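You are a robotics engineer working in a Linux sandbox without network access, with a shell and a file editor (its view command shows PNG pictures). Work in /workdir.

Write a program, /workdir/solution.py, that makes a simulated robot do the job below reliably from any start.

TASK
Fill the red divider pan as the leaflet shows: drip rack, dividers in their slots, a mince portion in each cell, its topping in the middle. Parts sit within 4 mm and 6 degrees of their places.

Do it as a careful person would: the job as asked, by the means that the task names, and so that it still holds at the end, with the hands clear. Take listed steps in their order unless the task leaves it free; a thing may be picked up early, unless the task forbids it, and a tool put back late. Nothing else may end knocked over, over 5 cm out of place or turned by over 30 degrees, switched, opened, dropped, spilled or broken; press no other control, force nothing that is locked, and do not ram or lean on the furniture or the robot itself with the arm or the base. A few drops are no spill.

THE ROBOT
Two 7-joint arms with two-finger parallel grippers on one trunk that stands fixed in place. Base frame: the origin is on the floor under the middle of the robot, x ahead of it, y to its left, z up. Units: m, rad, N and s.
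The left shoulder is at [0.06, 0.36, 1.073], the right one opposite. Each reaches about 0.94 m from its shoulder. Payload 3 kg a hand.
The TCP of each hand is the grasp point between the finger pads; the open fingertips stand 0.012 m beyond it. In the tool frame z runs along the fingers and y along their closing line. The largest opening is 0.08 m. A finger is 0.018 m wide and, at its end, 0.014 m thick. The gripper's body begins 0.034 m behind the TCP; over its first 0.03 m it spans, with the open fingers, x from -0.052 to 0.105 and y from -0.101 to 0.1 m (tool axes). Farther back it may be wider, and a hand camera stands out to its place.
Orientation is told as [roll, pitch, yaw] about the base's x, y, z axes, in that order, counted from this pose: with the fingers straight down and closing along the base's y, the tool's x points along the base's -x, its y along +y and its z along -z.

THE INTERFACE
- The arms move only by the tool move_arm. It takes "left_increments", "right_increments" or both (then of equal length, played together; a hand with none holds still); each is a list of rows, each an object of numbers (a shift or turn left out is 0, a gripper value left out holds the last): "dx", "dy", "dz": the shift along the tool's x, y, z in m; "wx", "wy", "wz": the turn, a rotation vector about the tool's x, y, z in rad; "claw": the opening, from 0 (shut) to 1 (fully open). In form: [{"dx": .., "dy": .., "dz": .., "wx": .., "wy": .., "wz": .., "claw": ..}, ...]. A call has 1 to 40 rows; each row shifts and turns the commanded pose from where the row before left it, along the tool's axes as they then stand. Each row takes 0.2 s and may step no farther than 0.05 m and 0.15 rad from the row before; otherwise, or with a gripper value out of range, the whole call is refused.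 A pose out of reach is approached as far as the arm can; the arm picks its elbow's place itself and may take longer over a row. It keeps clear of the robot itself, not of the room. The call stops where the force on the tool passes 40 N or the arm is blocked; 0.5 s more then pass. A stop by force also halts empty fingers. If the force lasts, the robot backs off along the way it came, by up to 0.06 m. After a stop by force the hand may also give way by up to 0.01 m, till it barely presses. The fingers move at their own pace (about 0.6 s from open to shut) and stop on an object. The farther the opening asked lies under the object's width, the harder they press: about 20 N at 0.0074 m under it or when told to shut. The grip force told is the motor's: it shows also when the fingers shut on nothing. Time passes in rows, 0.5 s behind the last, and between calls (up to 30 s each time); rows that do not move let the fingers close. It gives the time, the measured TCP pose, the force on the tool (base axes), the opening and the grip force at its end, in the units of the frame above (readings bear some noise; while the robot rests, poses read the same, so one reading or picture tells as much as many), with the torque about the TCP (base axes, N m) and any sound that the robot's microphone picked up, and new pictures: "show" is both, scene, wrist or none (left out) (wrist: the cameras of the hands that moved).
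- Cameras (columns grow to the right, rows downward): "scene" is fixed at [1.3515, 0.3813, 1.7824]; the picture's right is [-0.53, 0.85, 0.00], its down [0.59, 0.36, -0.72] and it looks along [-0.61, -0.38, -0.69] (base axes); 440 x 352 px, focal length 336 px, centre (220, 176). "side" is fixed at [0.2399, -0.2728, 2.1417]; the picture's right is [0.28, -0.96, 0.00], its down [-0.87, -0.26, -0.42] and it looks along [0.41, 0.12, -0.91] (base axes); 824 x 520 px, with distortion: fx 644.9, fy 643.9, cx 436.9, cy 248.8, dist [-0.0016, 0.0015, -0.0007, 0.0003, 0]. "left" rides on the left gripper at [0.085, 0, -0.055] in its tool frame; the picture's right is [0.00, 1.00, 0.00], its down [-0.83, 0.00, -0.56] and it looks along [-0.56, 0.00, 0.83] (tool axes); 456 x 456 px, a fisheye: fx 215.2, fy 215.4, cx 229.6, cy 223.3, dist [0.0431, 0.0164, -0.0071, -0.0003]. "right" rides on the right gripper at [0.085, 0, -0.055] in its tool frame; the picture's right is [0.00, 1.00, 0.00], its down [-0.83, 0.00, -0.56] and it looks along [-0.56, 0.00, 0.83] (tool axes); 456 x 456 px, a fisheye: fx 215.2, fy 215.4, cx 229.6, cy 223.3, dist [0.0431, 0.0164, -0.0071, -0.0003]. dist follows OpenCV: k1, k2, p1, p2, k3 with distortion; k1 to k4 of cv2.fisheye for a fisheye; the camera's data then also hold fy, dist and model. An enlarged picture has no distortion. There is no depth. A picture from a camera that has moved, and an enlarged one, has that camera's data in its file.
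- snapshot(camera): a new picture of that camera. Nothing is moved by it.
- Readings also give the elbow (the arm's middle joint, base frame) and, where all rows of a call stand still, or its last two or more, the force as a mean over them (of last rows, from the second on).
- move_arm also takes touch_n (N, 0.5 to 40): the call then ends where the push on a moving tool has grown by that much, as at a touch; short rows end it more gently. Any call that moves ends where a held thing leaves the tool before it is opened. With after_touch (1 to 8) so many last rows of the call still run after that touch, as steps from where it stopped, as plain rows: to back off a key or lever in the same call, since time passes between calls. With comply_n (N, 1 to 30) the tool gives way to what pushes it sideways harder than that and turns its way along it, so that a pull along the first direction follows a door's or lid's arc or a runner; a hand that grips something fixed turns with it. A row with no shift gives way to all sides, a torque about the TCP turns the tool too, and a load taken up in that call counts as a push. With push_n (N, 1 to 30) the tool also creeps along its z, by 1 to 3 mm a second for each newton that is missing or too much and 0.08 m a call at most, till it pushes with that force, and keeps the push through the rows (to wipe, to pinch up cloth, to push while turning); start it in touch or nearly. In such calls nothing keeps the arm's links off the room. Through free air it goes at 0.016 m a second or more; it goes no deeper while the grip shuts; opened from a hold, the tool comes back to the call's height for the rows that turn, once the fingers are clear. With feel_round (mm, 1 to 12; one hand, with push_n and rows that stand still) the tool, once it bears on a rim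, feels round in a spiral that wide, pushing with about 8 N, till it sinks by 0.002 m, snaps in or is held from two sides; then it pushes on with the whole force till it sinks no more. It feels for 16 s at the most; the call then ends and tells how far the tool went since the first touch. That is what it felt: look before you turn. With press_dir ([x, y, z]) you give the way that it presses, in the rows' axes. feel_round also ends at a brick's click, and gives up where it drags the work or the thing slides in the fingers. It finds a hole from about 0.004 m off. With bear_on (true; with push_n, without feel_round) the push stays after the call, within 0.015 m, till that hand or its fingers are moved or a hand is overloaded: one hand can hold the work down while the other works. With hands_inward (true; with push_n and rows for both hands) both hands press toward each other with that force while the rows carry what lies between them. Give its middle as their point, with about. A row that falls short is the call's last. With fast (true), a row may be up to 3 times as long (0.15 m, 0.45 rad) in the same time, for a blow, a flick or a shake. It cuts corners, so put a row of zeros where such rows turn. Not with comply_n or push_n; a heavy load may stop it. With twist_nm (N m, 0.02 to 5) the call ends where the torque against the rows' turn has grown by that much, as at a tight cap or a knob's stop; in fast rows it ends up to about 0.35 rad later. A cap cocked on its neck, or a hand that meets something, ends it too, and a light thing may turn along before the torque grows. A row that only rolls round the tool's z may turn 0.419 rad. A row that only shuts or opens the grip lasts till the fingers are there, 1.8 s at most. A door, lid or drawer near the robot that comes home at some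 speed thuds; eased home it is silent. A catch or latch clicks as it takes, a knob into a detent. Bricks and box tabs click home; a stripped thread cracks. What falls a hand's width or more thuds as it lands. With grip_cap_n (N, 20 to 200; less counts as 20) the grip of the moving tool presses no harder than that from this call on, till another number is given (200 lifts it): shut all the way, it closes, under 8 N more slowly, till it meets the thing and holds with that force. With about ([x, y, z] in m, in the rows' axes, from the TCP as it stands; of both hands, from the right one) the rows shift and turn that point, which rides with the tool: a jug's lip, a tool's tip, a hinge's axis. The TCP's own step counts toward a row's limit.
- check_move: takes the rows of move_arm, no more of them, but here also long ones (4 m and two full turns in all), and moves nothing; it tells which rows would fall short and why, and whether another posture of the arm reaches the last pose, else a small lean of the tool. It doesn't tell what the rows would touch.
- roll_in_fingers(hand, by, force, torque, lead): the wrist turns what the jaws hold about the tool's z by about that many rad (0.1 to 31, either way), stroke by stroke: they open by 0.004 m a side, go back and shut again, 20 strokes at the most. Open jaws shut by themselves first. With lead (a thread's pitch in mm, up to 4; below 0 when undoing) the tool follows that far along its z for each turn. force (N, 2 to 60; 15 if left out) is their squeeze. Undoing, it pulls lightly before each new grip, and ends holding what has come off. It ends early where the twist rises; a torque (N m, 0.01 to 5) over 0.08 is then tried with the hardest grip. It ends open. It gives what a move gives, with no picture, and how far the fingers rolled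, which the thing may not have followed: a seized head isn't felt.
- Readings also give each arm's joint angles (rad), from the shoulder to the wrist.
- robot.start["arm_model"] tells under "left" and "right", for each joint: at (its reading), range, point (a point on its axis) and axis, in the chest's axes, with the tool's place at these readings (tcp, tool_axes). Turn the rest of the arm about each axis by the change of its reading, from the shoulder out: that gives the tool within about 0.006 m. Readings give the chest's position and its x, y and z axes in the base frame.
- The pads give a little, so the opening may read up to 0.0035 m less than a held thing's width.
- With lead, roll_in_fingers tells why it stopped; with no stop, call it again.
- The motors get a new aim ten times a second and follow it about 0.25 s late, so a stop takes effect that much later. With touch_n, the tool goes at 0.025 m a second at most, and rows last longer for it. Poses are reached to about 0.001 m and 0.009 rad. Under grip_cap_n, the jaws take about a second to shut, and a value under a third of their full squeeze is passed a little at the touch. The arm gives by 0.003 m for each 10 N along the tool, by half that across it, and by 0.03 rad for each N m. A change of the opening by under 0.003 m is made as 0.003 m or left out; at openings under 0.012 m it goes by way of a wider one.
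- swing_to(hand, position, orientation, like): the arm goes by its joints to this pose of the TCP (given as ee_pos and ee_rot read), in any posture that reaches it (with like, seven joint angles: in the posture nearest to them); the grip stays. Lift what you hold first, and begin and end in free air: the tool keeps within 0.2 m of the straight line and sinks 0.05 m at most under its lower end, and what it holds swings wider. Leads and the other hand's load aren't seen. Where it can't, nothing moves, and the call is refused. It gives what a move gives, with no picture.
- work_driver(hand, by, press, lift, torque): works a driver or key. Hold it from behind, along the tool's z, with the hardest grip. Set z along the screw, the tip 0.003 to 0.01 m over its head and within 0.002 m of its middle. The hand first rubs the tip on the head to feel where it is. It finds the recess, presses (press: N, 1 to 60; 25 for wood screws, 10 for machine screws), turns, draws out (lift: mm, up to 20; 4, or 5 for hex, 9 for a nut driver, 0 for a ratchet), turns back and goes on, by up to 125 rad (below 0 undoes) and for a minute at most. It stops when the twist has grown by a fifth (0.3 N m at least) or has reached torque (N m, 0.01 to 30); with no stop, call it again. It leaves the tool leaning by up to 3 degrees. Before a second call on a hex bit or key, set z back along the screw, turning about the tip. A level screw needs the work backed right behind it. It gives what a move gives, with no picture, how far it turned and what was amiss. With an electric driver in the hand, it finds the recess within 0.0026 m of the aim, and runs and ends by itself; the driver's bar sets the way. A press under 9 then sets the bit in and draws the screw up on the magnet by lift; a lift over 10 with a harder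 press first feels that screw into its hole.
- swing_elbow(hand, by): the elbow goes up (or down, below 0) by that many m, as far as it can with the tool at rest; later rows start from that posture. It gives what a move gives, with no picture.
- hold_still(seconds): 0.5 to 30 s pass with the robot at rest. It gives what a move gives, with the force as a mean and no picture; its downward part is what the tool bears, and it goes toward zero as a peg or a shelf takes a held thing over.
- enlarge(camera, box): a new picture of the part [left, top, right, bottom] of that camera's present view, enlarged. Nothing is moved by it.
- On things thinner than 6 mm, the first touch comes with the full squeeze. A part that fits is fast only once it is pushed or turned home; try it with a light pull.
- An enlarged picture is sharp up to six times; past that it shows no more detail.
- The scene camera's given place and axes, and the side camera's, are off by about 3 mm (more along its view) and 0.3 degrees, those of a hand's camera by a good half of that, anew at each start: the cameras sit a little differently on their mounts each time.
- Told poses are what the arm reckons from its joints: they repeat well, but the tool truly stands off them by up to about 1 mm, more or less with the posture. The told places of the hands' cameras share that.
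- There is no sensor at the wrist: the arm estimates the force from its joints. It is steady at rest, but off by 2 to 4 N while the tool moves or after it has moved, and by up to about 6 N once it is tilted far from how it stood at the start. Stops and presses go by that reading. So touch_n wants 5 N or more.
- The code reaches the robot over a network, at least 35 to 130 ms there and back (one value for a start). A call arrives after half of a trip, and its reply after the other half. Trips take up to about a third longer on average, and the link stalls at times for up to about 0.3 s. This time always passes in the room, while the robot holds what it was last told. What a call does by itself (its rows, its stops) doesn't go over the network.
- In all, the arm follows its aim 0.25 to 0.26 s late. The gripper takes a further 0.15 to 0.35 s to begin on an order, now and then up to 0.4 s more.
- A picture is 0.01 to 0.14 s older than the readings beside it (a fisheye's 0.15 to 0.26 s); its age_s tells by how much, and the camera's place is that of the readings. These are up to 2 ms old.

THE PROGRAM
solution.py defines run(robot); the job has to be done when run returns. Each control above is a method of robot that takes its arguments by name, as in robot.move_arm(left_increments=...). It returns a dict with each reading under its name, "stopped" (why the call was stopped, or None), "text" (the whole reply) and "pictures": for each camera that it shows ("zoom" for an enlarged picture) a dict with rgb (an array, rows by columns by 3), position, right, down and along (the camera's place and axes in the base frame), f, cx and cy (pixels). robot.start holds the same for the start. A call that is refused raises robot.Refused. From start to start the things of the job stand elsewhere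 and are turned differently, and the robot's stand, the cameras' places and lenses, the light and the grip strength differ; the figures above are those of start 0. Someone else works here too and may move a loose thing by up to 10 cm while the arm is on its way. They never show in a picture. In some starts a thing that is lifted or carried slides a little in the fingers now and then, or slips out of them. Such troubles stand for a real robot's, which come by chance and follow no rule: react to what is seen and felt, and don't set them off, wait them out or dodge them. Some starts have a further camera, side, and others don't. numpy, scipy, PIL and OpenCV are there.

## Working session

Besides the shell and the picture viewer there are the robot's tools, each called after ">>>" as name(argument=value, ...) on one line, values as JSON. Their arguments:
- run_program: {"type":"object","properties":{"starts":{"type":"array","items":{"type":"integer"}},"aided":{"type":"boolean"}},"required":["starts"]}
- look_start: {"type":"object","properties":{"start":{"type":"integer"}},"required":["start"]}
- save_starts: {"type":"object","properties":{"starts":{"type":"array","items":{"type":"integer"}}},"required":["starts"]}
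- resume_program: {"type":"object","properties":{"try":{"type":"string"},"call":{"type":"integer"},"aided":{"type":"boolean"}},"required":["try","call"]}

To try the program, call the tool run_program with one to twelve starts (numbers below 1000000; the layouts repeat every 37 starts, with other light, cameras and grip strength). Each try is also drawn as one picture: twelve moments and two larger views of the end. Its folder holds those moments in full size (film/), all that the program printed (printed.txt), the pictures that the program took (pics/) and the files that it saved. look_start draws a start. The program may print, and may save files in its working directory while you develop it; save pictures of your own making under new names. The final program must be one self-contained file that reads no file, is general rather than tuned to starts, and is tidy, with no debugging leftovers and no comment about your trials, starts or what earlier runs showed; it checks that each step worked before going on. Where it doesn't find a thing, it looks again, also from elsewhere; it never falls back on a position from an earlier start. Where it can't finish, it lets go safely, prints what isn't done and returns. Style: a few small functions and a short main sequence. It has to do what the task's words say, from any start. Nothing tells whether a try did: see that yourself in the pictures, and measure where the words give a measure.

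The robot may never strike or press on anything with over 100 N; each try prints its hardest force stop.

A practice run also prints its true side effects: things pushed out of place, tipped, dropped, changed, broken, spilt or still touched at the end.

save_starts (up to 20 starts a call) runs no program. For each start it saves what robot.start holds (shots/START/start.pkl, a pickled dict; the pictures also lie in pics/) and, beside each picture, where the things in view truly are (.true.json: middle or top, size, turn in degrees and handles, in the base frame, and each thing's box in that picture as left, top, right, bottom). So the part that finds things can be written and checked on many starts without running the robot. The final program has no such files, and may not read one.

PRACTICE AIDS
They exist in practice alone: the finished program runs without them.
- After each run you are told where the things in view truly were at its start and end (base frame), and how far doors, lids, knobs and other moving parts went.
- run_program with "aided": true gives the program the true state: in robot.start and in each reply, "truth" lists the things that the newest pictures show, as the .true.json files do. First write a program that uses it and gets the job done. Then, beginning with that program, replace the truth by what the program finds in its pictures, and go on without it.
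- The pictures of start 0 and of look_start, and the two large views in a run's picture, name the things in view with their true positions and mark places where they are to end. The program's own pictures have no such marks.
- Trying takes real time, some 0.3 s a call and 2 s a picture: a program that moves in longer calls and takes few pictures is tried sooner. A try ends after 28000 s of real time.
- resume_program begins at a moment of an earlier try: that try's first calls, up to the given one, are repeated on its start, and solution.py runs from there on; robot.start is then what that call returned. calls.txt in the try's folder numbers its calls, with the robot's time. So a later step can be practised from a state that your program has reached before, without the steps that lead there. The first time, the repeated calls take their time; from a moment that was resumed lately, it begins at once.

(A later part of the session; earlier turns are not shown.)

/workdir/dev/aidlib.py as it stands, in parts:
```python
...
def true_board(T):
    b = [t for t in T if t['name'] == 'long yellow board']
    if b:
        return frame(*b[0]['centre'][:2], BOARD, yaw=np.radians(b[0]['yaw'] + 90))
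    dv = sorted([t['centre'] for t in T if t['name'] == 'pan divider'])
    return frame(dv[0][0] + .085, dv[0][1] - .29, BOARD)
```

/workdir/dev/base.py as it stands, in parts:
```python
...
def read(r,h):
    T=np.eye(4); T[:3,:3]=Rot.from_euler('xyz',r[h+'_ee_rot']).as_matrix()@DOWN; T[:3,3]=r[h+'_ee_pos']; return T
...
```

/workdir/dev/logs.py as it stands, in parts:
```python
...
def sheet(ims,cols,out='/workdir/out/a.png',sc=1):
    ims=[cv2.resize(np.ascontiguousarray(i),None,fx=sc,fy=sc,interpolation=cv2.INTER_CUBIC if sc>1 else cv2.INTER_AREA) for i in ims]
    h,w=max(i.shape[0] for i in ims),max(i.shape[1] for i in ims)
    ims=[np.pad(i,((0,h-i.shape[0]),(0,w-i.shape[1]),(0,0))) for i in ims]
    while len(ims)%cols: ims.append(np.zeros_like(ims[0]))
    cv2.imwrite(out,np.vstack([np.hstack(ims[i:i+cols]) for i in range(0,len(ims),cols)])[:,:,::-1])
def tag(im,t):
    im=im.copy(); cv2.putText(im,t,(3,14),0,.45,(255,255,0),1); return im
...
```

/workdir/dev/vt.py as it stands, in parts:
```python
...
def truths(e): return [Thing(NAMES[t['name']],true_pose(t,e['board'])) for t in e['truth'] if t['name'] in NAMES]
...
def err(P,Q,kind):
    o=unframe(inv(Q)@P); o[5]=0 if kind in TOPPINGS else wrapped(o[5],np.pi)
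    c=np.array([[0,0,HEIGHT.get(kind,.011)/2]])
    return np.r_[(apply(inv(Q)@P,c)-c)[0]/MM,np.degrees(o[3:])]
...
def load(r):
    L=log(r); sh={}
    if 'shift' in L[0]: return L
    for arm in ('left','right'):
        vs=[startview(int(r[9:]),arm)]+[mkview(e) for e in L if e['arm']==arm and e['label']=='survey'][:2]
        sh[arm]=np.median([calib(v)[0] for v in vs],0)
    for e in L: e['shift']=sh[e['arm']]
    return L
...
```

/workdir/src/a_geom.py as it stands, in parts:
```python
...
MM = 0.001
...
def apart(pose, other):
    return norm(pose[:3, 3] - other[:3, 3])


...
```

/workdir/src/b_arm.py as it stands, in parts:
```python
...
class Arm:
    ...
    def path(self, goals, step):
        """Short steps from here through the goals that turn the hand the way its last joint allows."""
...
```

>>> run_program(starts=[38,40,58,52,54,46,41,44,51,39,68,53], aided=true)

```text
start 38: the program ran to its end; ended at 889 s after 277 calls; force stops 0; side effects: none; picture: runs/018_start38/film.png
truly, at the start (base frame, m): red divider pan middle [0.685, 0.068, 0.953], turned 91.0 degrees; drip rack middle [0.793, 0.43, 0.96], turned 108.0 degrees; pan divider middle [0.673, 0.415, 0.946], turned -90.0 degrees; pan divider middle [0.673, 0.28, 0.946], turned -90.0 degrees; pan divider middle [0.63, 0.35, 0.946], turned -90.0 degrees; mince portion middle [0.765, -0.102, 0.943], turned -88.0 degrees; onion slice middle [0.679, -0.298, 0.927], turned 159.0 degrees; mince portion middle [0.765, -0.178, 0.943], turned -93.0 degrees; green pepper ring middle [0.798, 0.113, 0.927], turned 128.0 degrees; mince portion middle [0.765, -0.254, 0.943], turned -89.0 degrees; boiled egg slice middle [0.591, -0.264, 0.922], turned -17.0 degrees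; mince portion middle [0.765, -0.33, 0.943], turned -91.0 degrees; orange pepper ring middle [0.797, -0.037, 0.927], turned -37.0 degrees; long yellow board middle [0.715, 0.06, 0.922], turned -90.0 degrees; trivet middle [0.675, -0.53, 0.919], turned -85.0 degrees
truly, at the end (base frame, m): red divider pan middle [0.687, 0.057, 0.953], turned 89.0 degrees; drip rack middle [0.686, 0.059, 0.99], turned 89.0 degrees; pan divider middle [0.709, 0.112, 1.004], turned -2.0 degrees; pan divider middle [0.687, 0.109, 0.995], turned -1.0 degrees; pan divider middle [0.698, 0.11, 1.003], turned -2.0 degrees; mince portion middle [0.765, -0.102, 0.943], turned -88.0 degrees; onion slice middle [0.679, -0.298, 0.927], turned 159.0 degrees; mince portion middle [0.765, -0.178, 0.943], turned -93.0 degrees; green pepper ring middle [0.798, 0.113, 0.927], turned 128.0 degrees; mince portion middle [0.765, -0.254, 0.943], turned -89.0 degrees; boiled egg slice middle [0.591, -0.264, 0.922], turned -17.0 degrees; mince portion middle [0.765, -0.33, 0.943], turned -91.0 degrees; orange pepper ring middle [0.797, -0.037, 0.927], turned -37.0 degrees; trivet middle [0.675, -0.53, 0.919], turned -85.0 degrees
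Not done: the rack at +0 mm along the pan isn't at its place
Not done: the divider at +54 mm along the pan isn't at its place
Not done: the divider at +0 mm along the pan isn't at its place
Not done: the divider at -54 mm along the pan isn't at its place
Not done: the mince at +82 mm along the pan isn't at its place
Not done: the mince at +28 mm along the pan isn't at its place
Not done: the mince at -28 mm along the pan isn't at its place
Not done: the mince at -82 mm along the pan isn't at its place
Not done: the onion at +82 mm along the pan isn't at its place
Not done: the green pepper at +28 mm along the pan isn't at its place
Not done: the egg at -28 mm along the pan isn't at its place
Not done: the orange pepper at -82 mm along the pan isn't at its place

start 40: the program ran to its end; ended at 647 s after 242 calls; force stops 0; side effects: none; picture: runs/018_start40/film.png
truly, at the start (base frame, m): red divider pan middle [0.79, 0.085, 0.953], turned -90.0 degrees; drip rack middle [0.845, 0.45, 0.96], turned -108.0 degrees; pan divider middle [0.723, 0.415, 0.946], turned -90.0 degrees; pan divider middle [0.723, 0.28, 0.946], turned -90.0 degrees; pan divider middle [0.68, 0.35, 0.946], turned -90.0 degrees; mince portion middle [0.896, -0.087, 0.937], turned -9.0 degrees; onion slice middle [0.669, -0.284, 0.927], turned -14.0 degrees; mince portion middle [0.815, -0.178, 0.943], turned -93.0 degrees; green pepper ring middle [0.705, -0.102, 0.927], turned -90.0 degrees; mince portion middle [0.848, -0.28, 0.943], turned 34.0 degrees; boiled egg slice middle [0.642, -0.084, 0.923], turned 9.0 degrees; mince portion middle [0.674, -0.382, 0.937], turned 82.0 degrees; orange pepper ring middle [0.676, -0.168, 0.927], turned 20.0 degrees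; long yellow board middle [0.765, 0.06, 0.922], turned -90.0 degrees
truly, at the end (base frame, m): red divider pan middle [0.79, 0.085, 0.953], turned -90.0 degrees; drip rack middle [0.789, 0.086, 0.968], turned 90.0 degrees; pan divider middle [0.789, 0.03, 0.959], turned 0.0 degrees; pan divider middle [0.79, 0.139, 0.959], turned 0.0 degrees; pan divider middle [0.79, 0.084, 0.959], turned 0.0 degrees; mince portion middle [0.789, 0.006, 0.956], turned -90.0 degrees; onion slice middle [0.79, 0.168, 0.982], turned -59.0 degrees; mince portion middle [0.789, 0.167, 0.956], turned -90.0 degrees; green pepper ring middle [0.79, 0.113, 0.982], turned -178.0 degrees; mince portion middle [0.788, 0.113, 0.956], turned 91.0 degrees; boiled egg slice middle [0.79, 0.058, 0.982], turned 114.0 degrees; mince portion middle [0.79, 0.057, 0.956], turned 92.0 degrees; orange pepper ring middle [0.79, 0.004, 0.982], turned 5.0 degrees; trivet middle [0.725, -0.53, 0.919], turned -85.0 degrees
truly, parts that move: top drawer slides from 0 (shut) to 475 (open) mm: 0 at the start, 0 to 0 on the way, 0 at the end; right base cupboard door turns from 0 (shut) to 108 (open) degrees: 0 at the start, 0 to 0 on the way, 0 at the end

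start 58: the program ran to its end; ended at 949 s after 335 calls; force stops 0; side effects: none; picture: runs/018_start58/film.png
truly, at the start (base frame, m): red divider pan middle [0.768, 0.041, 0.953], turned 4.0 degrees; drip rack middle [0.815, 0.36, 0.964], turned -90.0 degrees; pan divider middle [0.723, 0.415, 0.946], turned -90.0 degrees; pan divider middle [0.723, 0.28, 0.946], turned -90.0 degrees; pan divider middle [0.68, 0.35, 0.946], turned -90.0 degrees; mince portion middle [0.737, 0.172, 0.943], turned 97.0 degrees; onion slice middle [0.644, -0.072, 0.923], turned -96.0 degrees; mince portion middle [0.815, -0.178, 0.943], turned -93.0 degrees; green pepper ring middle [0.662, -0.255, 0.927], turned 114.0 degrees; mince portion middle [0.815, -0.254, 0.943], turned -89.0 degrees; boiled egg slice middle [0.67, -0.372, 0.923], turned -128.0 degrees; mince portion middle [0.832, -0.32, 0.943], turned -89.0 degrees; orange pepper ring middle [0.707, -0.152, 0.927], turned -105.0 degrees; trivet middle [0.725, -0.53, 0.919], turned -85.0 degrees; long yellow board middle [0.765, 0.06, 0.922], turned -90.0 degrees
truly, at the end (base frame, m): red divider pan middle [0.769, 0.04, 0.953], turned 3.0 degrees; drip rack middle [0.771, 0.04, 0.991], turned -178.0 degrees; pan divider middle [0.727, 0.04, 0.945], turned -10.0 degrees; pan divider middle [0.795, 0.047, 0.986], turned -55.0 degrees; pan divider middle [0.838, 0.04, 0.985], turned -52.0 degrees; mince portion middle [0.737, 0.172, 0.943], turned 97.0 degrees; onion slice middle [0.644, -0.072, 0.923], turned -96.0 degrees; mince portion middle [0.815, -0.178, 0.943], turned -93.0 degrees; green pepper ring middle [0.662, -0.255, 0.927], turned 114.0 degrees; mince portion middle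 [0.815, -0.254, 0.943], turned -89.0 degrees; boiled egg slice middle [0.67, -0.373, 0.923], turned -128.0 degrees; mince portion middle [0.832, -0.32, 0.943], turned -89.0 degrees; orange pepper ring middle [0.707, -0.152, 0.927], turned -105.0 degrees; trivet middle [0.725, -0.53, 0.919], turned -85.0 degrees
Not done: the rack at +0 mm along the pan isn't at its place
Not done: the divider at +54 mm along the pan isn't at its place
Not done: the divider at +0 mm along the pan isn't at its place
Not done: the divider at -54 mm along the pan isn't at its place
Not done: the mince at +82 mm along the pan isn't at its place
Not done: the mince at +28 mm along the pan isn't at its place
Not done: the mince at -28 mm along the pan isn't at its place
Not done: the mince at -82 mm along the pan isn't at its place
Not done: the onion at +82 mm along the pan isn't at its place
Not done: the green pepper at +28 mm along the pan isn't at its place
Not done: the egg at -28 mm along the pan isn't at its place
Not done: the orange pepper at -82 mm along the pan isn't at its place

start 52: the program ran to its end; ended at 654 s after 220 calls; force stops 0; side effects: none; picture: runs/018_start52/film.png
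truly, at the start (base frame, m): red divider pan middle [0.773, 0.186, 0.953], turned 5.0 degrees; drip rack middle [0.815, 0.51, 0.964], turned -90.0 degrees; pan divider middle [0.723, 0.565, 0.946], turned -90.0 degrees; pan divider middle [0.723, 0.43, 0.946], turned -90.0 degrees; pan divider middle [0.68, 0.5, 0.946], turned -90.0 degrees; mince portion middle [0.815, 0.048, 0.943], turned -88.0 degrees; onion slice middle [0.705, -0.104, 0.927], turned -90.0 degrees; mince portion middle [0.815, -0.028, 0.943], turned -93.0 degrees; green pepper ring middle [0.705, 0.048, 0.927], turned -90.0 degrees; mince portion middle [0.815, -0.104, 0.943], turned -89.0 degrees; boiled egg slice middle [0.68, -0.214, 0.926], turned 81.0 degrees; mince portion middle [0.815, -0.18, 0.943], turned -91.0 degrees; orange pepper ring middle [0.641, -0.1, 0.922], turned -56.0 degrees; long yellow board middle [0.765, 0.21, 0.922], turned -90.0 degrees; trivet middle [0.725, -0.38, 0.919], turned -85.0 degrees
truly, at the end (base frame, m): red divider pan middle [0.773, 0.185, 0.953], turned 4.0 degrees; drip rack middle [0.773, 0.184, 0.968], turned -176.0 degrees; pan divider middle [0.777, 0.177, 0.984], turned -86.0 degrees; pan divider middle [0.827, 0.188, 0.959], turned -86.0 degrees; pan divider middle [0.773, 0.184, 0.959], turned -86.0 degrees; mince portion middle [0.815, 0.048, 0.943], turned -88.0 degrees; onion slice middle [0.705, -0.104, 0.927], turned -90.0 degrees; mince portion middle [0.815, -0.028, 0.943], turned -93.0 degrees; green pepper ring middle [0.705, 0.048, 0.927], turned -90.0 degrees; mince portion middle [0.815, -0.104, 0.943], turned -89.0 degrees; boiled egg slice middle [0.68, -0.214, 0.926], turned 81.0 degrees; mince portion middle [0.815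, -0.18, 0.943], turned -91.0 degrees; orange pepper ring middle [0.641, -0.1, 0.922], turned -56.0 degrees; trivet middle [0.725, -0.38, 0.919], turned -85.0 degrees
Not done: the divider at +0 mm along the pan isn't at its place
Not done: the divider at -54 mm along the pan isn't at its place
Not done: the mince at +82 mm along the pan isn't at its place
Not done: the mince at +28 mm along the pan isn't at its place
Not done: the mince at -28 mm along the pan isn't at its place
Not done: the mince at -82 mm along the pan isn't at its place
Not done: the onion at +82 mm along the pan isn't at its place
Not done: the green pepper at +28 mm along the pan isn't at its place
Not done: the egg at -28 mm along the pan isn't at its place
Not done: the orange pepper at -82 mm along the pan isn't at its place

start 54: the program ran to its end; ended at 938 s after 302 calls; force stops 0; side effects: none; picture: runs/018_start54/film.png
truly, at the start (base frame, m): red divider pan middle [0.79, 0.135, 0.953], turned -90.0 degrees; drip rack middle [0.815, 0.41, 0.964], turned -90.0 degrees; pan divider middle [0.723, 0.465, 0.946], turned -90.0 degrees; pan divider middle [0.723, 0.33, 0.946], turned -90.0 degrees; pan divider middle [0.68, 0.4, 0.946], turned -90.0 degrees; mince portion middle [0.668, 0.117, 0.943], turned 106.0 degrees; onion slice middle [0.735, -0.195, 0.927], turned 58.0 degrees; mince portion middle [0.841, -0.068, 0.943], turned 14.0 degrees; green pepper ring middle [0.651, 0.24, 0.926], turned 145.0 degrees; mince portion middle [0.886, -0.195, 0.942], turned 3.0 degrees; boiled egg slice middle [0.69, -0.263, 0.927], turned -87.0 degrees; mince portion middle [0.815, -0.28, 0.943], turned -91.0 degrees; orange pepper ring middle [0.682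, -0.127, 0.927], turned -157.0 degrees; long yellow board middle [0.765, 0.11, 0.922], turned -90.0 degrees
truly, at the end (base frame, m): red divider pan middle [0.792, 0.135, 0.953], turned -91.0 degrees; drip rack middle [0.791, 0.131, 0.991], turned -91.0 degrees; pan divider middle [0.791, 0.137, 1.006], turned -2.0 degrees; pan divider middle [0.792, 0.19, 0.964], turned -1.0 degrees; pan divider middle [0.792, 0.135, 0.98], turned -1.0 degrees; mince portion middle [0.668, 0.117, 0.943], turned 106.0 degrees; onion slice middle [0.735, -0.195, 0.927], turned 58.0 degrees; mince portion middle [0.841, -0.068, 0.943], turned 14.0 degrees; green pepper ring middle [0.651, 0.24, 0.926], turned 145.0 degrees; mince portion middle [0.886, -0.195, 0.942], turned 3.0 degrees; boiled egg slice middle [0.69, -0.263, 0.927], turned -87.0 degrees; mince portion middle [0.815, -0.28, 0.943], turned -91.0 degrees; orange pepper ring middle [0.682, -0.127, 0.927], turned -157.0 degrees; trivet middle [0.725, -0.48, 0.919], turned -85.0 degrees
Not done: the rack at +0 mm along the pan isn't at its place
Not done: the divider at +0 mm along the pan isn't at its place
Not done: the divider at -54 mm along the pan isn't at its place
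Not done: the mince at +82 mm along the pan isn't at its place
Not done: the mince at +28 mm along the pan isn't at its place
Not done: the mince at -28 mm along the pan isn't at its place
Not done: the mince at -82 mm along the pan isn't at its place
Not done: the onion at +82 mm along the pan isn't at its place
Not done: the green pepper at +28 mm along the pan isn't at its place
Not done: the egg at -28 mm along the pan isn't at its place
Not done: the orange pepper at -82 mm along the pan isn't at its place

start 46: the program ran to its end; ended at 776 s after 263 calls; force stops 0; side effects: none; picture: runs/018_start46/film.png
truly, at the start (base frame, m): red divider pan middle [0.72, 0.202, 0.953], turned 2.0 degrees; drip rack middle [0.765, 0.46, 0.964], turned -90.0 degrees; pan divider middle [0.673, 0.515, 0.946], turned -90.0 degrees; pan divider middle [0.673, 0.38, 0.946], turned -90.0 degrees; pan divider middle [0.63, 0.45, 0.946], turned -90.0 degrees; mince portion middle [0.82, 0.036, 0.943], turned -11.0 degrees; onion slice middle [0.606, -0.127, 0.927], turned 134.0 degrees; mince portion middle [0.765, -0.078, 0.943], turned -93.0 degrees; green pepper ring middle [0.625, 0.042, 0.927], turned -72.0 degrees; mince portion middle [0.745, -0.158, 0.943], turned -95.0 degrees; boiled egg slice middle [0.673, -0.272, 0.923], turned -43.0 degrees; mince portion middle [0.765, -0.23, 0.943], turned -91.0 degrees; orange pepper ring middle [0.595, -0.044, 0.923], turned -90.0 degrees; trivet middle [0.675, -0.43, 0.919], turned -85.0 degrees; long yellow board middle [0.715, 0.16, 0.922], turned -90.0 degrees
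truly, at the end (base frame, m): red divider pan middle [0.727, 0.162, 0.953], turned -14.0 degrees; drip rack middle [0.727, 0.162, 0.99], turned 166.0 degrees; pan divider middle [0.784, 0.149, 0.998], turned -104.0 degrees; pan divider middle [0.777, 0.15, 0.995], turned -104.0 degrees; pan divider middle [0.782, 0.149, 0.997], turned -104.0 degrees; mince portion middle [0.82, 0.035, 0.943], turned -10.0 degrees; onion slice middle [0.606, -0.127, 0.927], turned 134.0 degrees; mince portion middle [0.765, -0.078, 0.943], turned -93.0 degrees; green pepper ring middle [0.625, 0.042, 0.927], turned -72.0 degrees; mince portion middle [0.745, -0.158, 0.943], turned -95.0 degrees; boiled egg slice middle [0.673, -0.272, 0.923], turned -43.0 degrees; mince portion middle [0.765, -0.23, 0.943], turned -91.0 degrees; orange pepper ring middle [0.595, -0.044, 0.923], turned -90.0 degrees; trivet middle [0.675, -0.43, 0.919], turned -85.0 degrees
Not done: the rack at +0 mm along the pan isn't at its place
Not done: the divider at +54 mm along the pan isn't at its place
Not done: the divider at +0 mm along the pan isn't at its place
Not done: the divider at -54 mm along the pan isn't at its place
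Not done: the mince at +82 mm along the pan isn't at its place
Not done: the mince at +28 mm along the pan isn't at its place
Not done: the mince at -28 mm along the pan isn't at its place
Not done: the mince at -82 mm along the pan isn't at its place
Not done: the onion at +82 mm along the pan isn't at its place
Not done: the green pepper at +28 mm along the pan isn't at its place
Not done: the egg at -28 mm along the pan isn't at its place
Not done: the orange pepper at -82 mm along the pan isn't at its place

start 41: the program ran to its end; ended at 618 s after 147 calls; force stops 0; side effects: none; picture: runs/018_start41/film.png
truly, at the start (base frame, m): red divider pan middle [0.566, 0.032, 0.953], turned 178.0 degrees; drip rack middle [0.615, 0.36, 0.964], turned -90.0 degrees; pan divider middle [0.523, 0.415, 0.946], turned -90.0 degrees; pan divider middle [0.523, 0.28, 0.946], turned -90.0 degrees; pan divider middle [0.48, 0.35, 0.946], turned -90.0 degrees; mince portion middle [0.615, -0.102, 0.943], turned -88.0 degrees; onion slice middle [0.505, -0.254, 0.927], turned -90.0 degrees; mince portion middle [0.56, -0.18, 0.943], turned 107.0 degrees; green pepper ring middle [0.486, -0.068, 0.927], turned 12.0 degrees; mince portion middle [0.615, -0.254, 0.943], turned -89.0 degrees; boiled egg slice middle [0.461, -0.33, 0.927], turned 38.0 degrees; mince portion middle [0.615, -0.33, 0.943], turned -91.0 degrees; orange pepper ring middle [0.44, -0.199, 0.922], turned -82.0 degrees; long yellow board middle [0.565, 0.06, 0.922], turned -90.0 degrees; bamboo lid middle [0.818, 0.403, 1.014], turned -85.0 degrees; trivet middle [0.525, -0.53, 0.919], turned -85.0 degrees
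truly, at the end (base frame, m): red divider pan middle [0.566, 0.028, 0.953], turned 179.0 degrees; drip rack middle [0.565, 0.033, 0.985], turned 180.0 degrees; pan divider middle [0.523, 0.415, 0.946], turned -90.0 degrees; pan divider middle [0.523, 0.28, 0.946], turned -90.0 degrees; pan divider middle [0.48, 0.35, 0.946], turned -90.0 degrees; mince portion middle [0.615, -0.102, 0.943], turned -88.0 degrees; onion slice middle [0.505, -0.254, 0.927], turned -90.0 degrees; mince portion middle [0.56, -0.18, 0.943], turned 107.0 degrees; green pepper ring middle [0.486, -0.068, 0.927], turned 12.0 degrees; mince portion middle [0.615, -0.254, 0.943], turned -89.0 degrees; boiled egg slice middle [0.461, -0.33, 0.927], turned 38.0 degrees; mince portion middle [0.615, -0.33, 0.943], turned -91.0 degrees; orange pepper ring middle [0.44, -0.199, 0.922], turned -82.0 degrees; trivet middle [0.525, -0.53, 0.919], turned -85.0 degrees; meatloaf leaflet middle [0.764, -0.589, 1.043], turned -91.0 degrees; bamboo lid middle [0.818, 0.403, 1.014], turned -85.0 degrees
Not done: the rack at +0 mm along the pan isn't at its place
Not done: the divider at +54 mm along the pan isn't at its place
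Not done: the divider at +0 mm along the pan isn't at its place
Not done: the divider at -54 mm along the pan isn't at its place
Not done: the mince at +82 mm along the pan isn't at its place
Not done: the mince at +28 mm along the pan isn't at its place
Not done: the mince at -28 mm along the pan isn't at its place
Not done: the mince at -82 mm along the pan isn't at its place
Not done: the onion at +82 mm along the pan isn't at its place
Not done: the green pepper at +28 mm along the pan isn't at its place
Not done: the egg at -28 mm along the pan isn't at its place
Not done: the orange pepper at -82 mm along the pan isn't at its place

start 44: the program ran to its end; ended at 835 s after 276 calls; force stops 0; side effects: none; picture: runs/018_start44/film.png
truly, at the start (base frame, m): red divider pan middle [0.71, 0.235, 0.953], turned 150.0 degrees; drip rack middle [0.812, 0.559, 0.961], turned -97.0 degrees; pan divider middle [0.673, 0.565, 0.946], turned -90.0 degrees; pan divider middle [0.673, 0.43, 0.946], turned -90.0 degrees; pan divider middle [0.63, 0.5, 0.946], turned -90.0 degrees; mince portion middle [0.765, 0.048, 0.943], turned -88.0 degrees; onion slice middle [0.598, -0.093, 0.924], turned -49.0 degrees; mince portion middle [0.765, -0.028, 0.943], turned -93.0 degrees; green pepper ring middle [0.613, 0.028, 0.927], turned -101.0 degrees; mince portion middle [0.765, -0.104, 0.943], turned -89.0 degrees; boiled egg slice middle [0.65, -0.215, 0.925], turned 81.0 degrees; mince portion middle [0.765, -0.18, 0.943], turned -91.0 degrees; orange pepper ring middle [0.662, -0.097, 0.927], turned -87.0 degrees; trivet middle [0.675, -0.38, 0.919], turned -85.0 degrees; long yellow board middle [0.715, 0.21, 0.922], turned -90.0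 degrees; meatloaf leaflet middle [0.874, -0.455, 1.043], turned -90.0 degrees
truly, at the end (base frame, m): red divider pan middle [0.709, 0.234, 0.953], turned 150.0 degrees; drip rack middle [0.712, 0.232, 0.991], turned 150.0 degrees; pan divider middle [0.706, 0.233, 1.006], turned -119.0 degrees; pan divider middle [0.661, 0.261, 0.965], turned -120.0 degrees; pan divider middle [0.709, 0.233, 0.98], turned -120.0 degrees; mince portion middle [0.765, 0.048, 0.943], turned -88.0 degrees; onion slice middle [0.596, -0.093, 0.924], turned -48.0 degrees; mince portion middle [0.765, -0.028, 0.943], turned -93.0 degrees; green pepper ring middle [0.613, 0.028, 0.927], turned -101.0 degrees; mince portion middle [0.765, -0.104, 0.943], turned -89.0 degrees; boiled egg slice middle [0.65, -0.217, 0.924], turned 80.0 degrees; mince portion middle [0.765, -0.18, 0.943], turned -91.0 degrees; orange pepper ring middle [0.662, -0.097, 0.927], turned -87.0 degrees; trivet middle [0.675, -0.38, 0.919], turned -85.0 degrees; long yellow board middle [0.715, 0.21, 0.922], turned -90.0 degrees
Not done: the rack at +0 mm along the pan isn't at its place
Not done: the divider at +0 mm along the pan isn't at its place
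Not done: the divider at -54 mm along the pan isn't at its place
Not done: the mince at +82 mm along the pan isn't at its place
Not done: the mince at +28 mm along the pan isn't at its place
Not done: the mince at -28 mm along the pan isn't at its place
Not done: the mince at -82 mm along the pan isn't at its place
Not done: the onion at +82 mm along the pan isn't at its place
Not done: the green pepper at +28 mm along the pan isn't at its place
Not done: the egg at -28 mm along the pan isn't at its place
Not done: the orange pepper at -82 mm along the pan isn't at its place

start 51: the program ran to its end; ended at 618 s after 238 calls; force stops 0; side effects: none; picture: runs/018_start51/film.png
truly, at the start (base frame, m): red divider pan middle [0.815, 0.11, 0.953], turned -92.0 degrees; drip rack middle [0.836, 0.42, 0.961], turned -85.0 degrees; pan divider middle [0.723, 0.415, 0.946], turned -90.0 degrees; pan divider middle [0.723, 0.28, 0.946], turned -90.0 degrees; pan divider middle [0.68, 0.35, 0.946], turned -90.0 degrees; mince portion middle [0.661, 0.064, 0.943], turned -161.0 degrees; onion slice middle [0.668, -0.243, 0.927], turned 86.0 degrees; mince portion middle [0.838, -0.097, 0.943], turned 82.0 degrees; green pepper ring middle [0.747, -0.102, 0.927], turned 111.0 degrees; mince portion middle [0.815, -0.254, 0.943], turned -89.0 degrees; boiled egg slice middle [0.725, -0.251, 0.927], turned 176.0 degrees; mince portion middle [0.815, -0.33, 0.943], turned -91.0 degrees; orange pepper ring middle [0.672, -0.028, 0.927], turned -107.0 degrees; long yellow board middle [0.765, 0.06, 0.922], turned -90.0 degrees
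truly, at the end (base frame, m): red divider pan middle [0.815, 0.11, 0.953], turned -91.0 degrees; drip rack middle [0.815, 0.11, 0.968], turned -91.0 degrees; pan divider middle [0.813, 0.055, 0.959], turned -1.0 degrees; pan divider middle [0.815, 0.164, 0.959], turned -1.0 degrees; pan divider middle [0.814, 0.11, 0.959], turned -1.0 degrees; mince portion middle [0.817, 0.19, 0.956], turned -91.0 degrees; onion slice middle [0.817, 0.191, 0.982], turned 39.0 degrees; mince portion middle [0.813, 0.03, 0.956], turned 89.0 degrees; green pepper ring middle [0.816, 0.137, 0.982], turned 109.0 degrees; mince portion middle [0.816, 0.137, 0.956], turned 90.0 degrees; boiled egg slice middle [0.815, 0.081, 0.982], turned 175.0 degrees; mince portion middle [0.816, 0.082, 0.956], turned -91.0 degrees; orange pepper ring middle [0.812, 0.028, 0.982], turned -140.0 degrees; trivet middle [0.725, -0.53, 0.919], turned -85.0 degrees

start 39: the program ran to its end; ended at 672 s after 263 calls; force stops 0; side effects: none; picture: runs/018_start39/film.png
truly, at the start (base frame, m): red divider pan middle [0.69, 0.085, 0.953], turned -90.0 degrees; drip rack middle [0.744, 0.389, 0.964], turned -109.0 degrees; pan divider middle [0.623, 0.415, 0.946], turned -90.0 degrees; pan divider middle [0.623, 0.28, 0.946], turned -90.0 degrees; pan divider middle [0.58, 0.35, 0.946], turned -90.0 degrees; mince portion middle [0.715, -0.102, 0.943], turned -88.0 degrees; onion slice middle [0.591, -0.174, 0.927], turned 151.0 degrees; mince portion middle [0.715, -0.178, 0.943], turned -93.0 degrees; green pepper ring middle [0.548, -0.017, 0.924], turned -159.0 degrees; mince portion middle [0.715, -0.254, 0.943], turned -89.0 degrees; boiled egg slice middle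 [0.573, -0.315, 0.927], turned -95.0 degrees; mince portion middle [0.715, -0.33, 0.943], turned -91.0 degrees; orange pepper ring middle [0.57, 0.057, 0.927], turned -86.0 degrees; long yellow board middle [0.665, 0.06, 0.922], turned -90.0 degrees; bamboo lid middle [0.918, 0.403, 1.014], turned -85.0 degrees; white pot middle [0.914, 0.403, 0.955], turned -90.0 degrees
truly, at the end (base frame, m): red divider pan middle [0.69, 0.085, 0.953], turned -90.0 degrees; drip rack middle [0.691, 0.085, 0.968], turned -90.0 degrees; pan divider middle [0.69, 0.03, 0.959], turned 0.0 degrees; pan divider middle [0.691, 0.14, 0.959], turned 0.0 degrees; pan divider middle [0.691, 0.085, 0.959], turned 0.0 degrees; mince portion middle [0.692, 0.005, 0.956], turned -88.0 degrees; onion slice middle [0.691, 0.169, 0.982], turned 151.0 degrees; mince portion middle [0.691, 0.168, 0.956], turned -91.0 degrees; green pepper ring middle [0.69, 0.113, 0.982], turned 140.0 degrees; mince portion middle [0.69, 0.114, 0.956], turned -89.0 degrees; boiled egg slice middle [0.69, 0.058, 0.982], turned -49.0 degrees; mince portion middle [0.69, 0.058, 0.956], turned -89.0 degrees; orange pepper ring middle [0.691, 0.001, 0.982], turned -161.0 degrees; trivet middle [0.625, -0.53, 0.919], turned -85.0 degrees
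truly, parts that move: right base cupboard door turns from 0 (shut) to 108 (open) degrees: 0 at the start, 0 to 0 on the way, 0 at the end

start 68: the program ran to its end; ended at 646 s after 149 calls; force stops 0; side effects: none; picture: runs/018_start68/film.png
truly, at the start (base frame, m): red divider pan middle [0.68, 0.138, 0.953], turned -30.0 degrees; drip rack middle [0.715, 0.41, 0.964], turned -90.0 degrees; pan divider middle [0.623, 0.465, 0.946], turned -90.0 degrees; pan divider middle [0.623, 0.33, 0.946], turned -90.0 degrees; pan divider middle [0.58, 0.4, 0.946], turned -90.0 degrees; mince portion middle [0.583, -0.042, 0.943], turned 158.0 degrees; onion slice middle [0.541, -0.154, 0.922], turned -33.0 degrees; mince portion middle [0.785, -0.082, 0.941], turned -134.0 degrees; green pepper ring middle [0.629, -0.205, 0.927], turned -115.0 degrees; mince portion middle [0.715, -0.204, 0.943], turned -89.0 degrees; boiled egg slice middle [0.67, -0.021, 0.927], turned 89.0 degrees; mince portion middle [0.67, -0.325, 0.94], turned -16.0 degrees; orange pepper ring middle [0.605, -0.128, 0.927], turned -90.0 degrees; long yellow board middle [0.665, 0.11, 0.922], turned -90.0 degrees
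truly, at the end (base frame, m): red divider pan middle [0.679, 0.137, 0.953], turned -29.0 degrees; drip rack middle [0.68, 0.141, 0.985], turned 151.0 degrees; pan divider middle [0.623, 0.465, 0.946], turned -90.0 degrees; pan divider middle [0.623, 0.33, 0.946], turned -90.0 degrees; pan divider middle [0.58, 0.4, 0.946], turned -90.0 degrees; mince portion middle [0.583, -0.042, 0.943], turned 158.0 degrees; onion slice middle [0.54, -0.154, 0.922], turned -33.0 degrees; mince portion middle [0.785, -0.082, 0.941], turned -134.0 degrees; green pepper ring middle [0.629, -0.205, 0.927], turned -115.0 degrees; mince portion middle [0.715, -0.204, 0.943], turned -89.0 degrees; boiled egg slice middle [0.67, -0.021, 0.927], turned 89.0 degrees; mince portion middle [0.67, -0.325, 0.94], turned -16.0 degrees; orange pepper ring middle [0.605, -0.128, 0.927], turned -90.0 degrees; trivet middle [0.625, -0.48, 0.919], turned -85.0 degrees
Not done: the rack at +0 mm along the pan isn't at its place
Not done: the divider at +54 mm along the pan isn't at its place
Not done: the divider at +0 mm along the pan isn't at its place
Not done: the divider at -54 mm along the pan isn't at its place
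Not done: the mince at +82 mm along the pan isn't at its place
Not done: the mince at +28 mm along the pan isn't at its place
Not done: the mince at -28 mm along the pan isn't at its place
Not done: the mince at -82 mm along the pan isn't at its place
Not done: the onion at +82 mm along the pan isn't at its place
Not done: the green pepper at +28 mm along the pan isn't at its place
Not done: the egg at -28 mm along the pan isn't at its place
Not done: the orange pepper at -82 mm along the pan isn't at its place

start 53: the program ran to its end; ended at 718 s after 315 calls; force stops 0; side effects: none; picture: runs/018_start53/film.png
truly, at the start (base frame, m): red divider pan middle [0.586, 0.023, 0.953], turned 9.0 degrees; drip rack middle [0.615, 0.36, 0.964], turned -90.0 degrees; pan divider middle [0.523, 0.415, 0.946], turned -90.0 degrees; pan divider middle [0.523, 0.28, 0.946], turned -90.0 degrees; pan divider middle [0.48, 0.35, 0.946], turned -90.0 degrees; mince portion middle [0.519, -0.105, 0.943], turned -75.0 degrees; onion slice middle [0.441, -0.251, 0.922], turned 67.0 degrees; mince portion middle [0.615, -0.178, 0.943], turned -93.0 degrees; green pepper ring middle [0.49, 0.14, 0.927], turned 179.0 degrees; mince portion middle [0.615, -0.254, 0.943], turned -89.0 degrees; boiled egg slice middle [0.479, -0.349, 0.927], turned -96.0 degrees; mince portion middle [0.615, -0.33, 0.943], turned -91.0 degrees; orange pepper ring middle [0.505, -0.178, 0.927], turned -90.0 degrees; long yellow board middle [0.565, 0.06, 0.922], turned -90.0 degrees; trivet middle [0.525, -0.53, 0.919], turned -85.0 degrees; loaf tin middle [0.874, 0.07, 0.948], turned -118.0 degrees
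truly, at the end (base frame, m): red divider pan middle [0.586, 0.021, 0.953], turned 9.0 degrees; drip rack middle [0.587, 0.021, 0.968], turned -171.0 degrees; pan divider middle [0.532, 0.012, 0.959], turned -81.0 degrees; pan divider middle [0.641, 0.03, 0.959], turned -81.0 degrees; pan divider middle [0.586, 0.021, 0.959], turned -81.0 degrees; mince portion middle [0.505, 0.008, 0.956], turned 9.0 degrees; onion slice middle [0.667, 0.033, 0.982], turned -111.0 degrees; mince portion middle [0.672, 0.034, 0.956], turned 9.0 degrees; green pepper ring middle [0.613, 0.027, 0.982], turned -98.0 degrees; mince portion middle [0.614, 0.027, 0.956], turned 8.0 degrees; boiled egg slice middle [0.559, 0.018, 0.982], turned -28.0 degrees; mince portion middle [0.559, 0.019, 0.956], turned 10.0 degrees; orange pepper ring middle [0.506, 0.007, 0.982], turned -141.0 degrees; trivet middle [0.525, -0.53, 0.919], turned -85.0 degrees; bamboo lid middle [0.818, 0.403, 1.014], turned -85.0 degrees
```

```bash
cd /workdir; for s in 38 41 54 ; do echo == $s; head -22 runs/018_start$s/notes.txt | cut -c1-150; done; echo; tail -n +18 runs/018_start52/notes.txt | head -24 | cut -c1-150
```

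```text
== 38
27 SURVEY 5 missing []
61 pre 6 rack 0.78 err[0.5, -1.0, 1.7] tilt 3/3 yaw -0.5
65 pinch left 7.8 36.0 lean [0.0, -9.0, 18.0]
72 held 7 0.77 [-0.1, -0.9, 0.6] [-0.0, 0.0, -0.0] err[-0.2, -0.9, 1.3] tilt 0/1 yaw 0.4
72 pan True 0.69 [2.43, -0.21] err[1.0, -0.8, 0.0] tilt 0/0 yaw 0.1
75 STOP  the force on the tool changed by  [688.6, -39.8, 1055.1] 7.8 35.5
76 STOP  the force on the tool changed by  [687.7, -40.8, 1054.3] 7.8 35.5
77 STOP  the force on the tool changed by  [688.3, -40.4, 1054.1] 7.8 35.8
77 BLOCKED rack [0.15, -0.36, 50.06]
80 held 8 0.76 [1.9, 0.2, 0.7] [0.0, -1.0, -0.0] err[0.1, -1.1, 2.0] tilt 1/2 yaw 0.0
80 pan True 0.73 [0.23, 0.12] err[1.2, -0.7, 0.0] tilt 0/0 yaw 0.1
83 STOP  the force on the tool changed by  [688.5, -38.8, 1054.5] 7.8 36.2
84 STOP  the force on the tool changed by  [688.6, -38.6, 1054.5] 7.8 35.6
86 STOP  the force on the tool changed by  [688.5, -39.1, 1053.8] 7.8 36.2
86 BLOCKED rack [0.31, -0.58, 50.31]
89 held 9 0.76 [3.1, -0.2, 0.2] [-0.0, -2.0, -0.0] err[-0.5, -0.6, 2.2] tilt 2/2 yaw 0.2
89 pan True 0.72 [-0.26, 0.2] err[0.9, -0.5, 0.0] tilt 0/0 yaw 0.1
92 STOP  the force on the tool changed by  [688.5, -41.8, 1054.5] 7.8 36.5
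93 STOP  the force on the tool changed by  [688.8, -41.6, 1053.8] 7.8 36.0
94 STOP  the force on the tool changed by  [688.4, -41.3, 1053.7] 7.8 36.3
94 BLOCKED rack [0.44, -0.16, 50.43]
98 held 10 0.76 [1.9, -0.1, 0.1] [0.0, -2.0, 0.0] err[-0.3, -1.0, 2.2] tilt 2/2 yaw -0.6
== 41
22 SURVEY 5 missing []
22    orange pepper err[-0.1, -1.0, -3.1] tilt 31/21 yaw 0.0
61 pre 6 rack 0.91 err[0.5, -0.6, 0.6] tilt 1/0 yaw 0.1
65 pinch left 7.9 20.1 lean [-0.0, 1.0, 0.0]
73 held 7 0.91 [-1.0, -2.3, -0.4] [-0.0, 0.0, 0.0] err[-1.1, -0.6, 1.3] tilt 1/1 yaw 0.5
73 pan True 0.7 [0.01, -1.34] err[-0.2, -1.6, 0.0] tilt 0/0 yaw -0.0
76 STOP  the force on the tool changed by  [460.2, 34.0, 1052.9] 7.9 20.1
77 STOP  the force on the tool changed by  [459.2, 33.6, 1050.8] 7.9 19.9
78 STOP  the force on the tool changed by  [459.7, 33.6, 1048.5] 7.9 19.8
78 BLOCKED rack [0.17, -0.01, 45.37]
81 held 8 0.9 [5.8, 0.1, 0.7] [-0.0, -4.0, -0.0] err[-1.6, -0.6, 1.4] tilt 5/5 yaw -0.4
81 pan True 0.68 [-0.13, -0.75] err[-0.3, -1.3, 0.0] tilt 0/0 yaw 0.2
84 STOP  the force on the tool changed by  [457.5, 32.1, 1049.9] 7.9 19.2
85 STOP  the force on the tool changed by  [457.5, 32.1, 1049.9] 7.9 19.8
87 STOP  the force on the tool changed by  [458.0, 32.9, 1046.2] 7.9 20.0
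87 BLOCKED rack [0.32, 0.6, 43.81]
90 held 9 0.6 [-4.2, 0.1, -0.7] [-0.0, -12.0, -0.0] err[-0.3, 19.0, -3.0] tilt 12/14 yaw -0.4
90 PAN True 0.68 [0.0, -2.87] err[-0.3, -1.2, 0.0] tilt 0/0 yaw -0.1
94 held 10 0.57 [0.9, -0.1, -0.9] [-0.0, -1.0, -0.0] err[-1.0, 19.9, 0.4] tilt 2/2 yaw -0.3
94 pan True 0.95 [-0.23, 1.05] err[-0.6, -0.1, 0.0] tilt 0/0 yaw 0.2
97 STOP  the force on the tool changed by  [459.7, 6.6, 1059.1] 7.9 19.7
98 STOP  the force on the tool changed by  [459.6, 6.6, 1058.6] 7.9 20.0
== 54
35 SURVEY 5 missing []
35    mince err[0.7, -0.9, 0.9] tilt 11/4 yaw -1.1
67 pre 6 rack 0.89 err[-0.1, -0.4, -0.6] tilt 0/0 yaw -0.0
71 pinch left 7.9 23.2 lean [-0.0, -10.0, 0.0]
77 held 7 0.82 [-0.5, 0.4, 0.4] [1.0, -0.0, 0.0] err[-1.0, -0.3, -0.3] tilt 0/0 yaw -0.2
77 pan True 0.7 [0.32, 0.59] err[0.1, -0.2, 0.0] tilt 0/0 yaw -0.4
81 STOP  the force on the tool changed by  [791.5, 242.7, 1053.1] 7.9 23.0
82 STOP  the force on the tool changed by  [791.8, 243.3, 1051.1] 7.9 23.0
83 STOP  the force on the tool changed by  [791.7, 243.4, 1050.5] 7.9 23.5
83 BLOCKED rack [0.23, 0.29, 47.1]
86 held 8 0.82 [5.2, -0.1, 0.6] [0.0, -4.0, 0.0] err[-0.5, -0.3, -0.1] tilt 4/4 yaw -0.2
86 pan True 0.74 [0.17, -0.35] err[0.2, -0.6, 0.0] tilt 0/0 yaw -0.3
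89 STOP  the force on the tool changed by  [791.8, 244.5, 1052.4] 7.9 22.4
90 STOP  the force on the tool changed by  [790.9, 243.4, 1048.2] 7.9 23.3
92 STOP  the force on the tool changed by  [791.6, 245.0, 1046.7] 7.9 23.0
92 BLOCKED rack [-0.07, 0.5, 43.97]
95 held 9 0.83 [9.3, -0.0, 1.3] [-0.0, -7.0, -0.0] err[-0.8, -0.1, -0.1] tilt 7/7 yaw -0.2
95 pan True 0.78 [2.15, 0.42] err[0.4, -0.1, 0.0] tilt 0/0 yaw -0.2
111 BAD 10 rack 0 0.8 [1.1, 14.6, 16.8] [-16.0, -0.0, -0.0] true [1.1, -5.0, 23.0] 16 0
121 pre 11 rack 0.77 err[0.3, 17.0, -5.3] tilt 15/16 yaw 0.1
123 STOP  the force on the tool changed by  [792.4, 58.1, 1069.8] 24.5 0.1
124 STOP  the force on the tool changed by  [792.3, 58.0, 1069.8] 24.5 0.0

175 pre 17 divider 0.81 err[-0.1, 2.0, 0.6] tilt 0/0 yaw 0.4
179 pinch left 1.7 28.2 lean [0.0, 0.0, -90.0]
185 held 18 None [-0.0, -0.0, -0.0] [-0.0, -0.0, 0.0] err[-0.6, 2.2, -0.1] tilt 0/1 yaw 0.3
185 pan True 0.74 [-0.3, -0.46] err[0.3, 0.0, 0.0] tilt 0/0 yaw 0.6
196 BAD 19 divider 0 0.4 unseen true [1.0, -0.1, 0.0] 0 1
215 SURVEY 23 missing []
215    divider err[-48.0, -63.0, 0.7] tilt 0/0 yaw -0.3
215    orange pepper err[1.8, -0.5, -2.5] tilt 32/22 yaw 0.0
215    egg err[-0.0, -2.0, -0.1] tilt 25/36 yaw 0.0
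240 pre 24 divider 0.46 err[-44.0, -63.1, 0.7] tilt 0/0 yaw -0.1
244 pinch left 0.0 21.9 lean [0.0, 0.0, -90.0]
264 SURVEY 28 missing []
264    divider err[-43.2, -62.6, 0.5] tilt 0/0 yaw -0.0
264    orange pepper err[1.3, -0.8, -2.8] tilt 32/22 yaw 0.0
285 pre 29 divider 0.43 err[-43.1, -62.5, 0.5] tilt 0/0 yaw 0.1
289 pinch left 0.0 21.4 lean [0.0, 0.0, -90.0]
309 SURVEY 33 missing ['divider', 'divider', 'divider']
309    orange pepper err[1.7, -1.6, -3.9] tilt 32/22 yaw 0.0
309    egg err[-0.5, -2.3, -2.1] tilt 24/36 yaw 0.0
323 BAD 34 divider 0 0.42 unseen true [1.0, -0.1, 0.0] 0 1
330 pre 35 divider 0.84 err[-0.3, 3.6, 0.5] tilt 0/0 yaw 0.3
334 pinch left 1.7 27.7 lean [0.0, -0.0, -90.0]
341 held 36 None [-0.0, -0.0, 0.0] [-0.0, 0.0, 0.0] err[0.0, 3.5, -0.9] tilt 0/0 yaw 0.3
341 pan True 0.77 [0.45, -0.77] err[0.2, -0.1, 0.0] tilt 0/0 yaw 0.4
```

```bash
cd /workdir; cat > /tmp/u8.py <<'E'
exec(open('/workdir/dev/vt.py').read())
import glob,os
R18=sorted(os.path.basename(p) for p in glob.glob('runs/018_*')); ims=[]
for r in R18:
    L=load(r); out=[]
    e=[e for e in L if e['label']=='approach'][0]
    T=[t for x in L[:6] for t in truths(dict(x,board=e['board'])) if t.kind=='divider']
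    for k,P in e['things']:
        if k=='divider': out.append(err(P,min(T,key=lambda t:apart(t.pose,P)).pose,'divider')[:2].round(1).tolist())
    tb=true_board([t for x in L[:6] for t in x['truth']])
    pre=[l.split('err')[1].split(']')[0].split(',')[1] for l in open(f'runs/{r}/notes.txt') if ' pre ' in l and 'divider' in l][:3]
    q=[l.split()[5] for l in open(f'runs/{r}/notes.txt') if (' PUT ' in l or ' BAD ' in l) and 'divider' in l][:3]
    print(r,out,'board',((e['board']-tb)[:2,3]/MM).round(1),'pre y',*pre,'q',*q)
    if r[-2:] in('52','40','51','39'):
        ims+=[tag(x['pic']['rgb'][60:300],r) for x in L if x['label']=='inspect'][:3]
sheet([(255*(i/255.)**.7).astype(np.uint8) for i in ims],3,sc=1.3)
E
python /tmp/u8.py
```

```text
018_start38 [[1.2, -1.9], [0.3, -1.2], [0.6, -1.5]] board [ 0.8 -0.6] pre y  0.0  -0.3  -65.0 q 0.13 0.13 0.16
018_start39 [[0.0, -1.0], [-0.2, -0.4], [0.3, -0.7]] board [1.2 0.4] pre y  0.3  0.5  0.1 q 0.6 0.6 0.67
018_start40 [[0.3, -1.0], [0.5, -0.6], [1.0, -0.4]] board [ 3.  -0.5] pre y  0.2  -0.2  -0.8 q 0.59 0.58 0.7
018_start41 [[0.3, -0.8], [-0.4, 0.0], [-0.6, -0.5]] board [0.5 0.4] pre y q
018_start44 [[1.6, -0.1], [0.9, 1.3], [1.3, 0.5]] board [ 2.2 -1.1] pre y  0.2  0.3  0.3 q 0.69 0.58 0.43
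018_start46 [[0.1, -0.2], [0.2, 0.5], [0.4, 0.3]] board [ 0.9 -0. ] pre y  0.8  1.9  -63.3 q 0.1 0.1 0.1
018_start51 [[0.9, -1.2], [0.7, -0.1], [0.6, -0.1]] board [ 0.8 -0.8] pre y  -0.4  -0.7  -0.6 q 0.59 0.58 0.7
018_start52 [[-1.7, -0.6], [-1.2, -0.5], [-1.1, -0.7]] board [1.4 1.2] pre y  2.4  2.0  -63.1 q 0.5 0.4 0.42
018_start53 [[-1.6, 0.3], [-1.5, 1.3], [-1.5, 1.1]] board [1.5 1.7] pre y  1.8  1.5  1.8 q 0.51 0.48 0.67
018_start54 [[-0.3, -1.5], [-0.1, -1.1], [-0.0, -0.9]] board [0.6 0.1] pre y  0.9  0.0  0.4 q 0.67 0.6 0.42
018_start58 [[0.2, 0.4], [-0.2, 0.6], [-0.3, 0.5]] board [1.2 0.3] pre y  1.7  -62.8  -62.9 q 0.25 0.24 0.11
018_start68 [[0.6, -0.3], [-0.1, 0.3], [-0.1, -0.3]] board [1.3 0.1] pre y q
```

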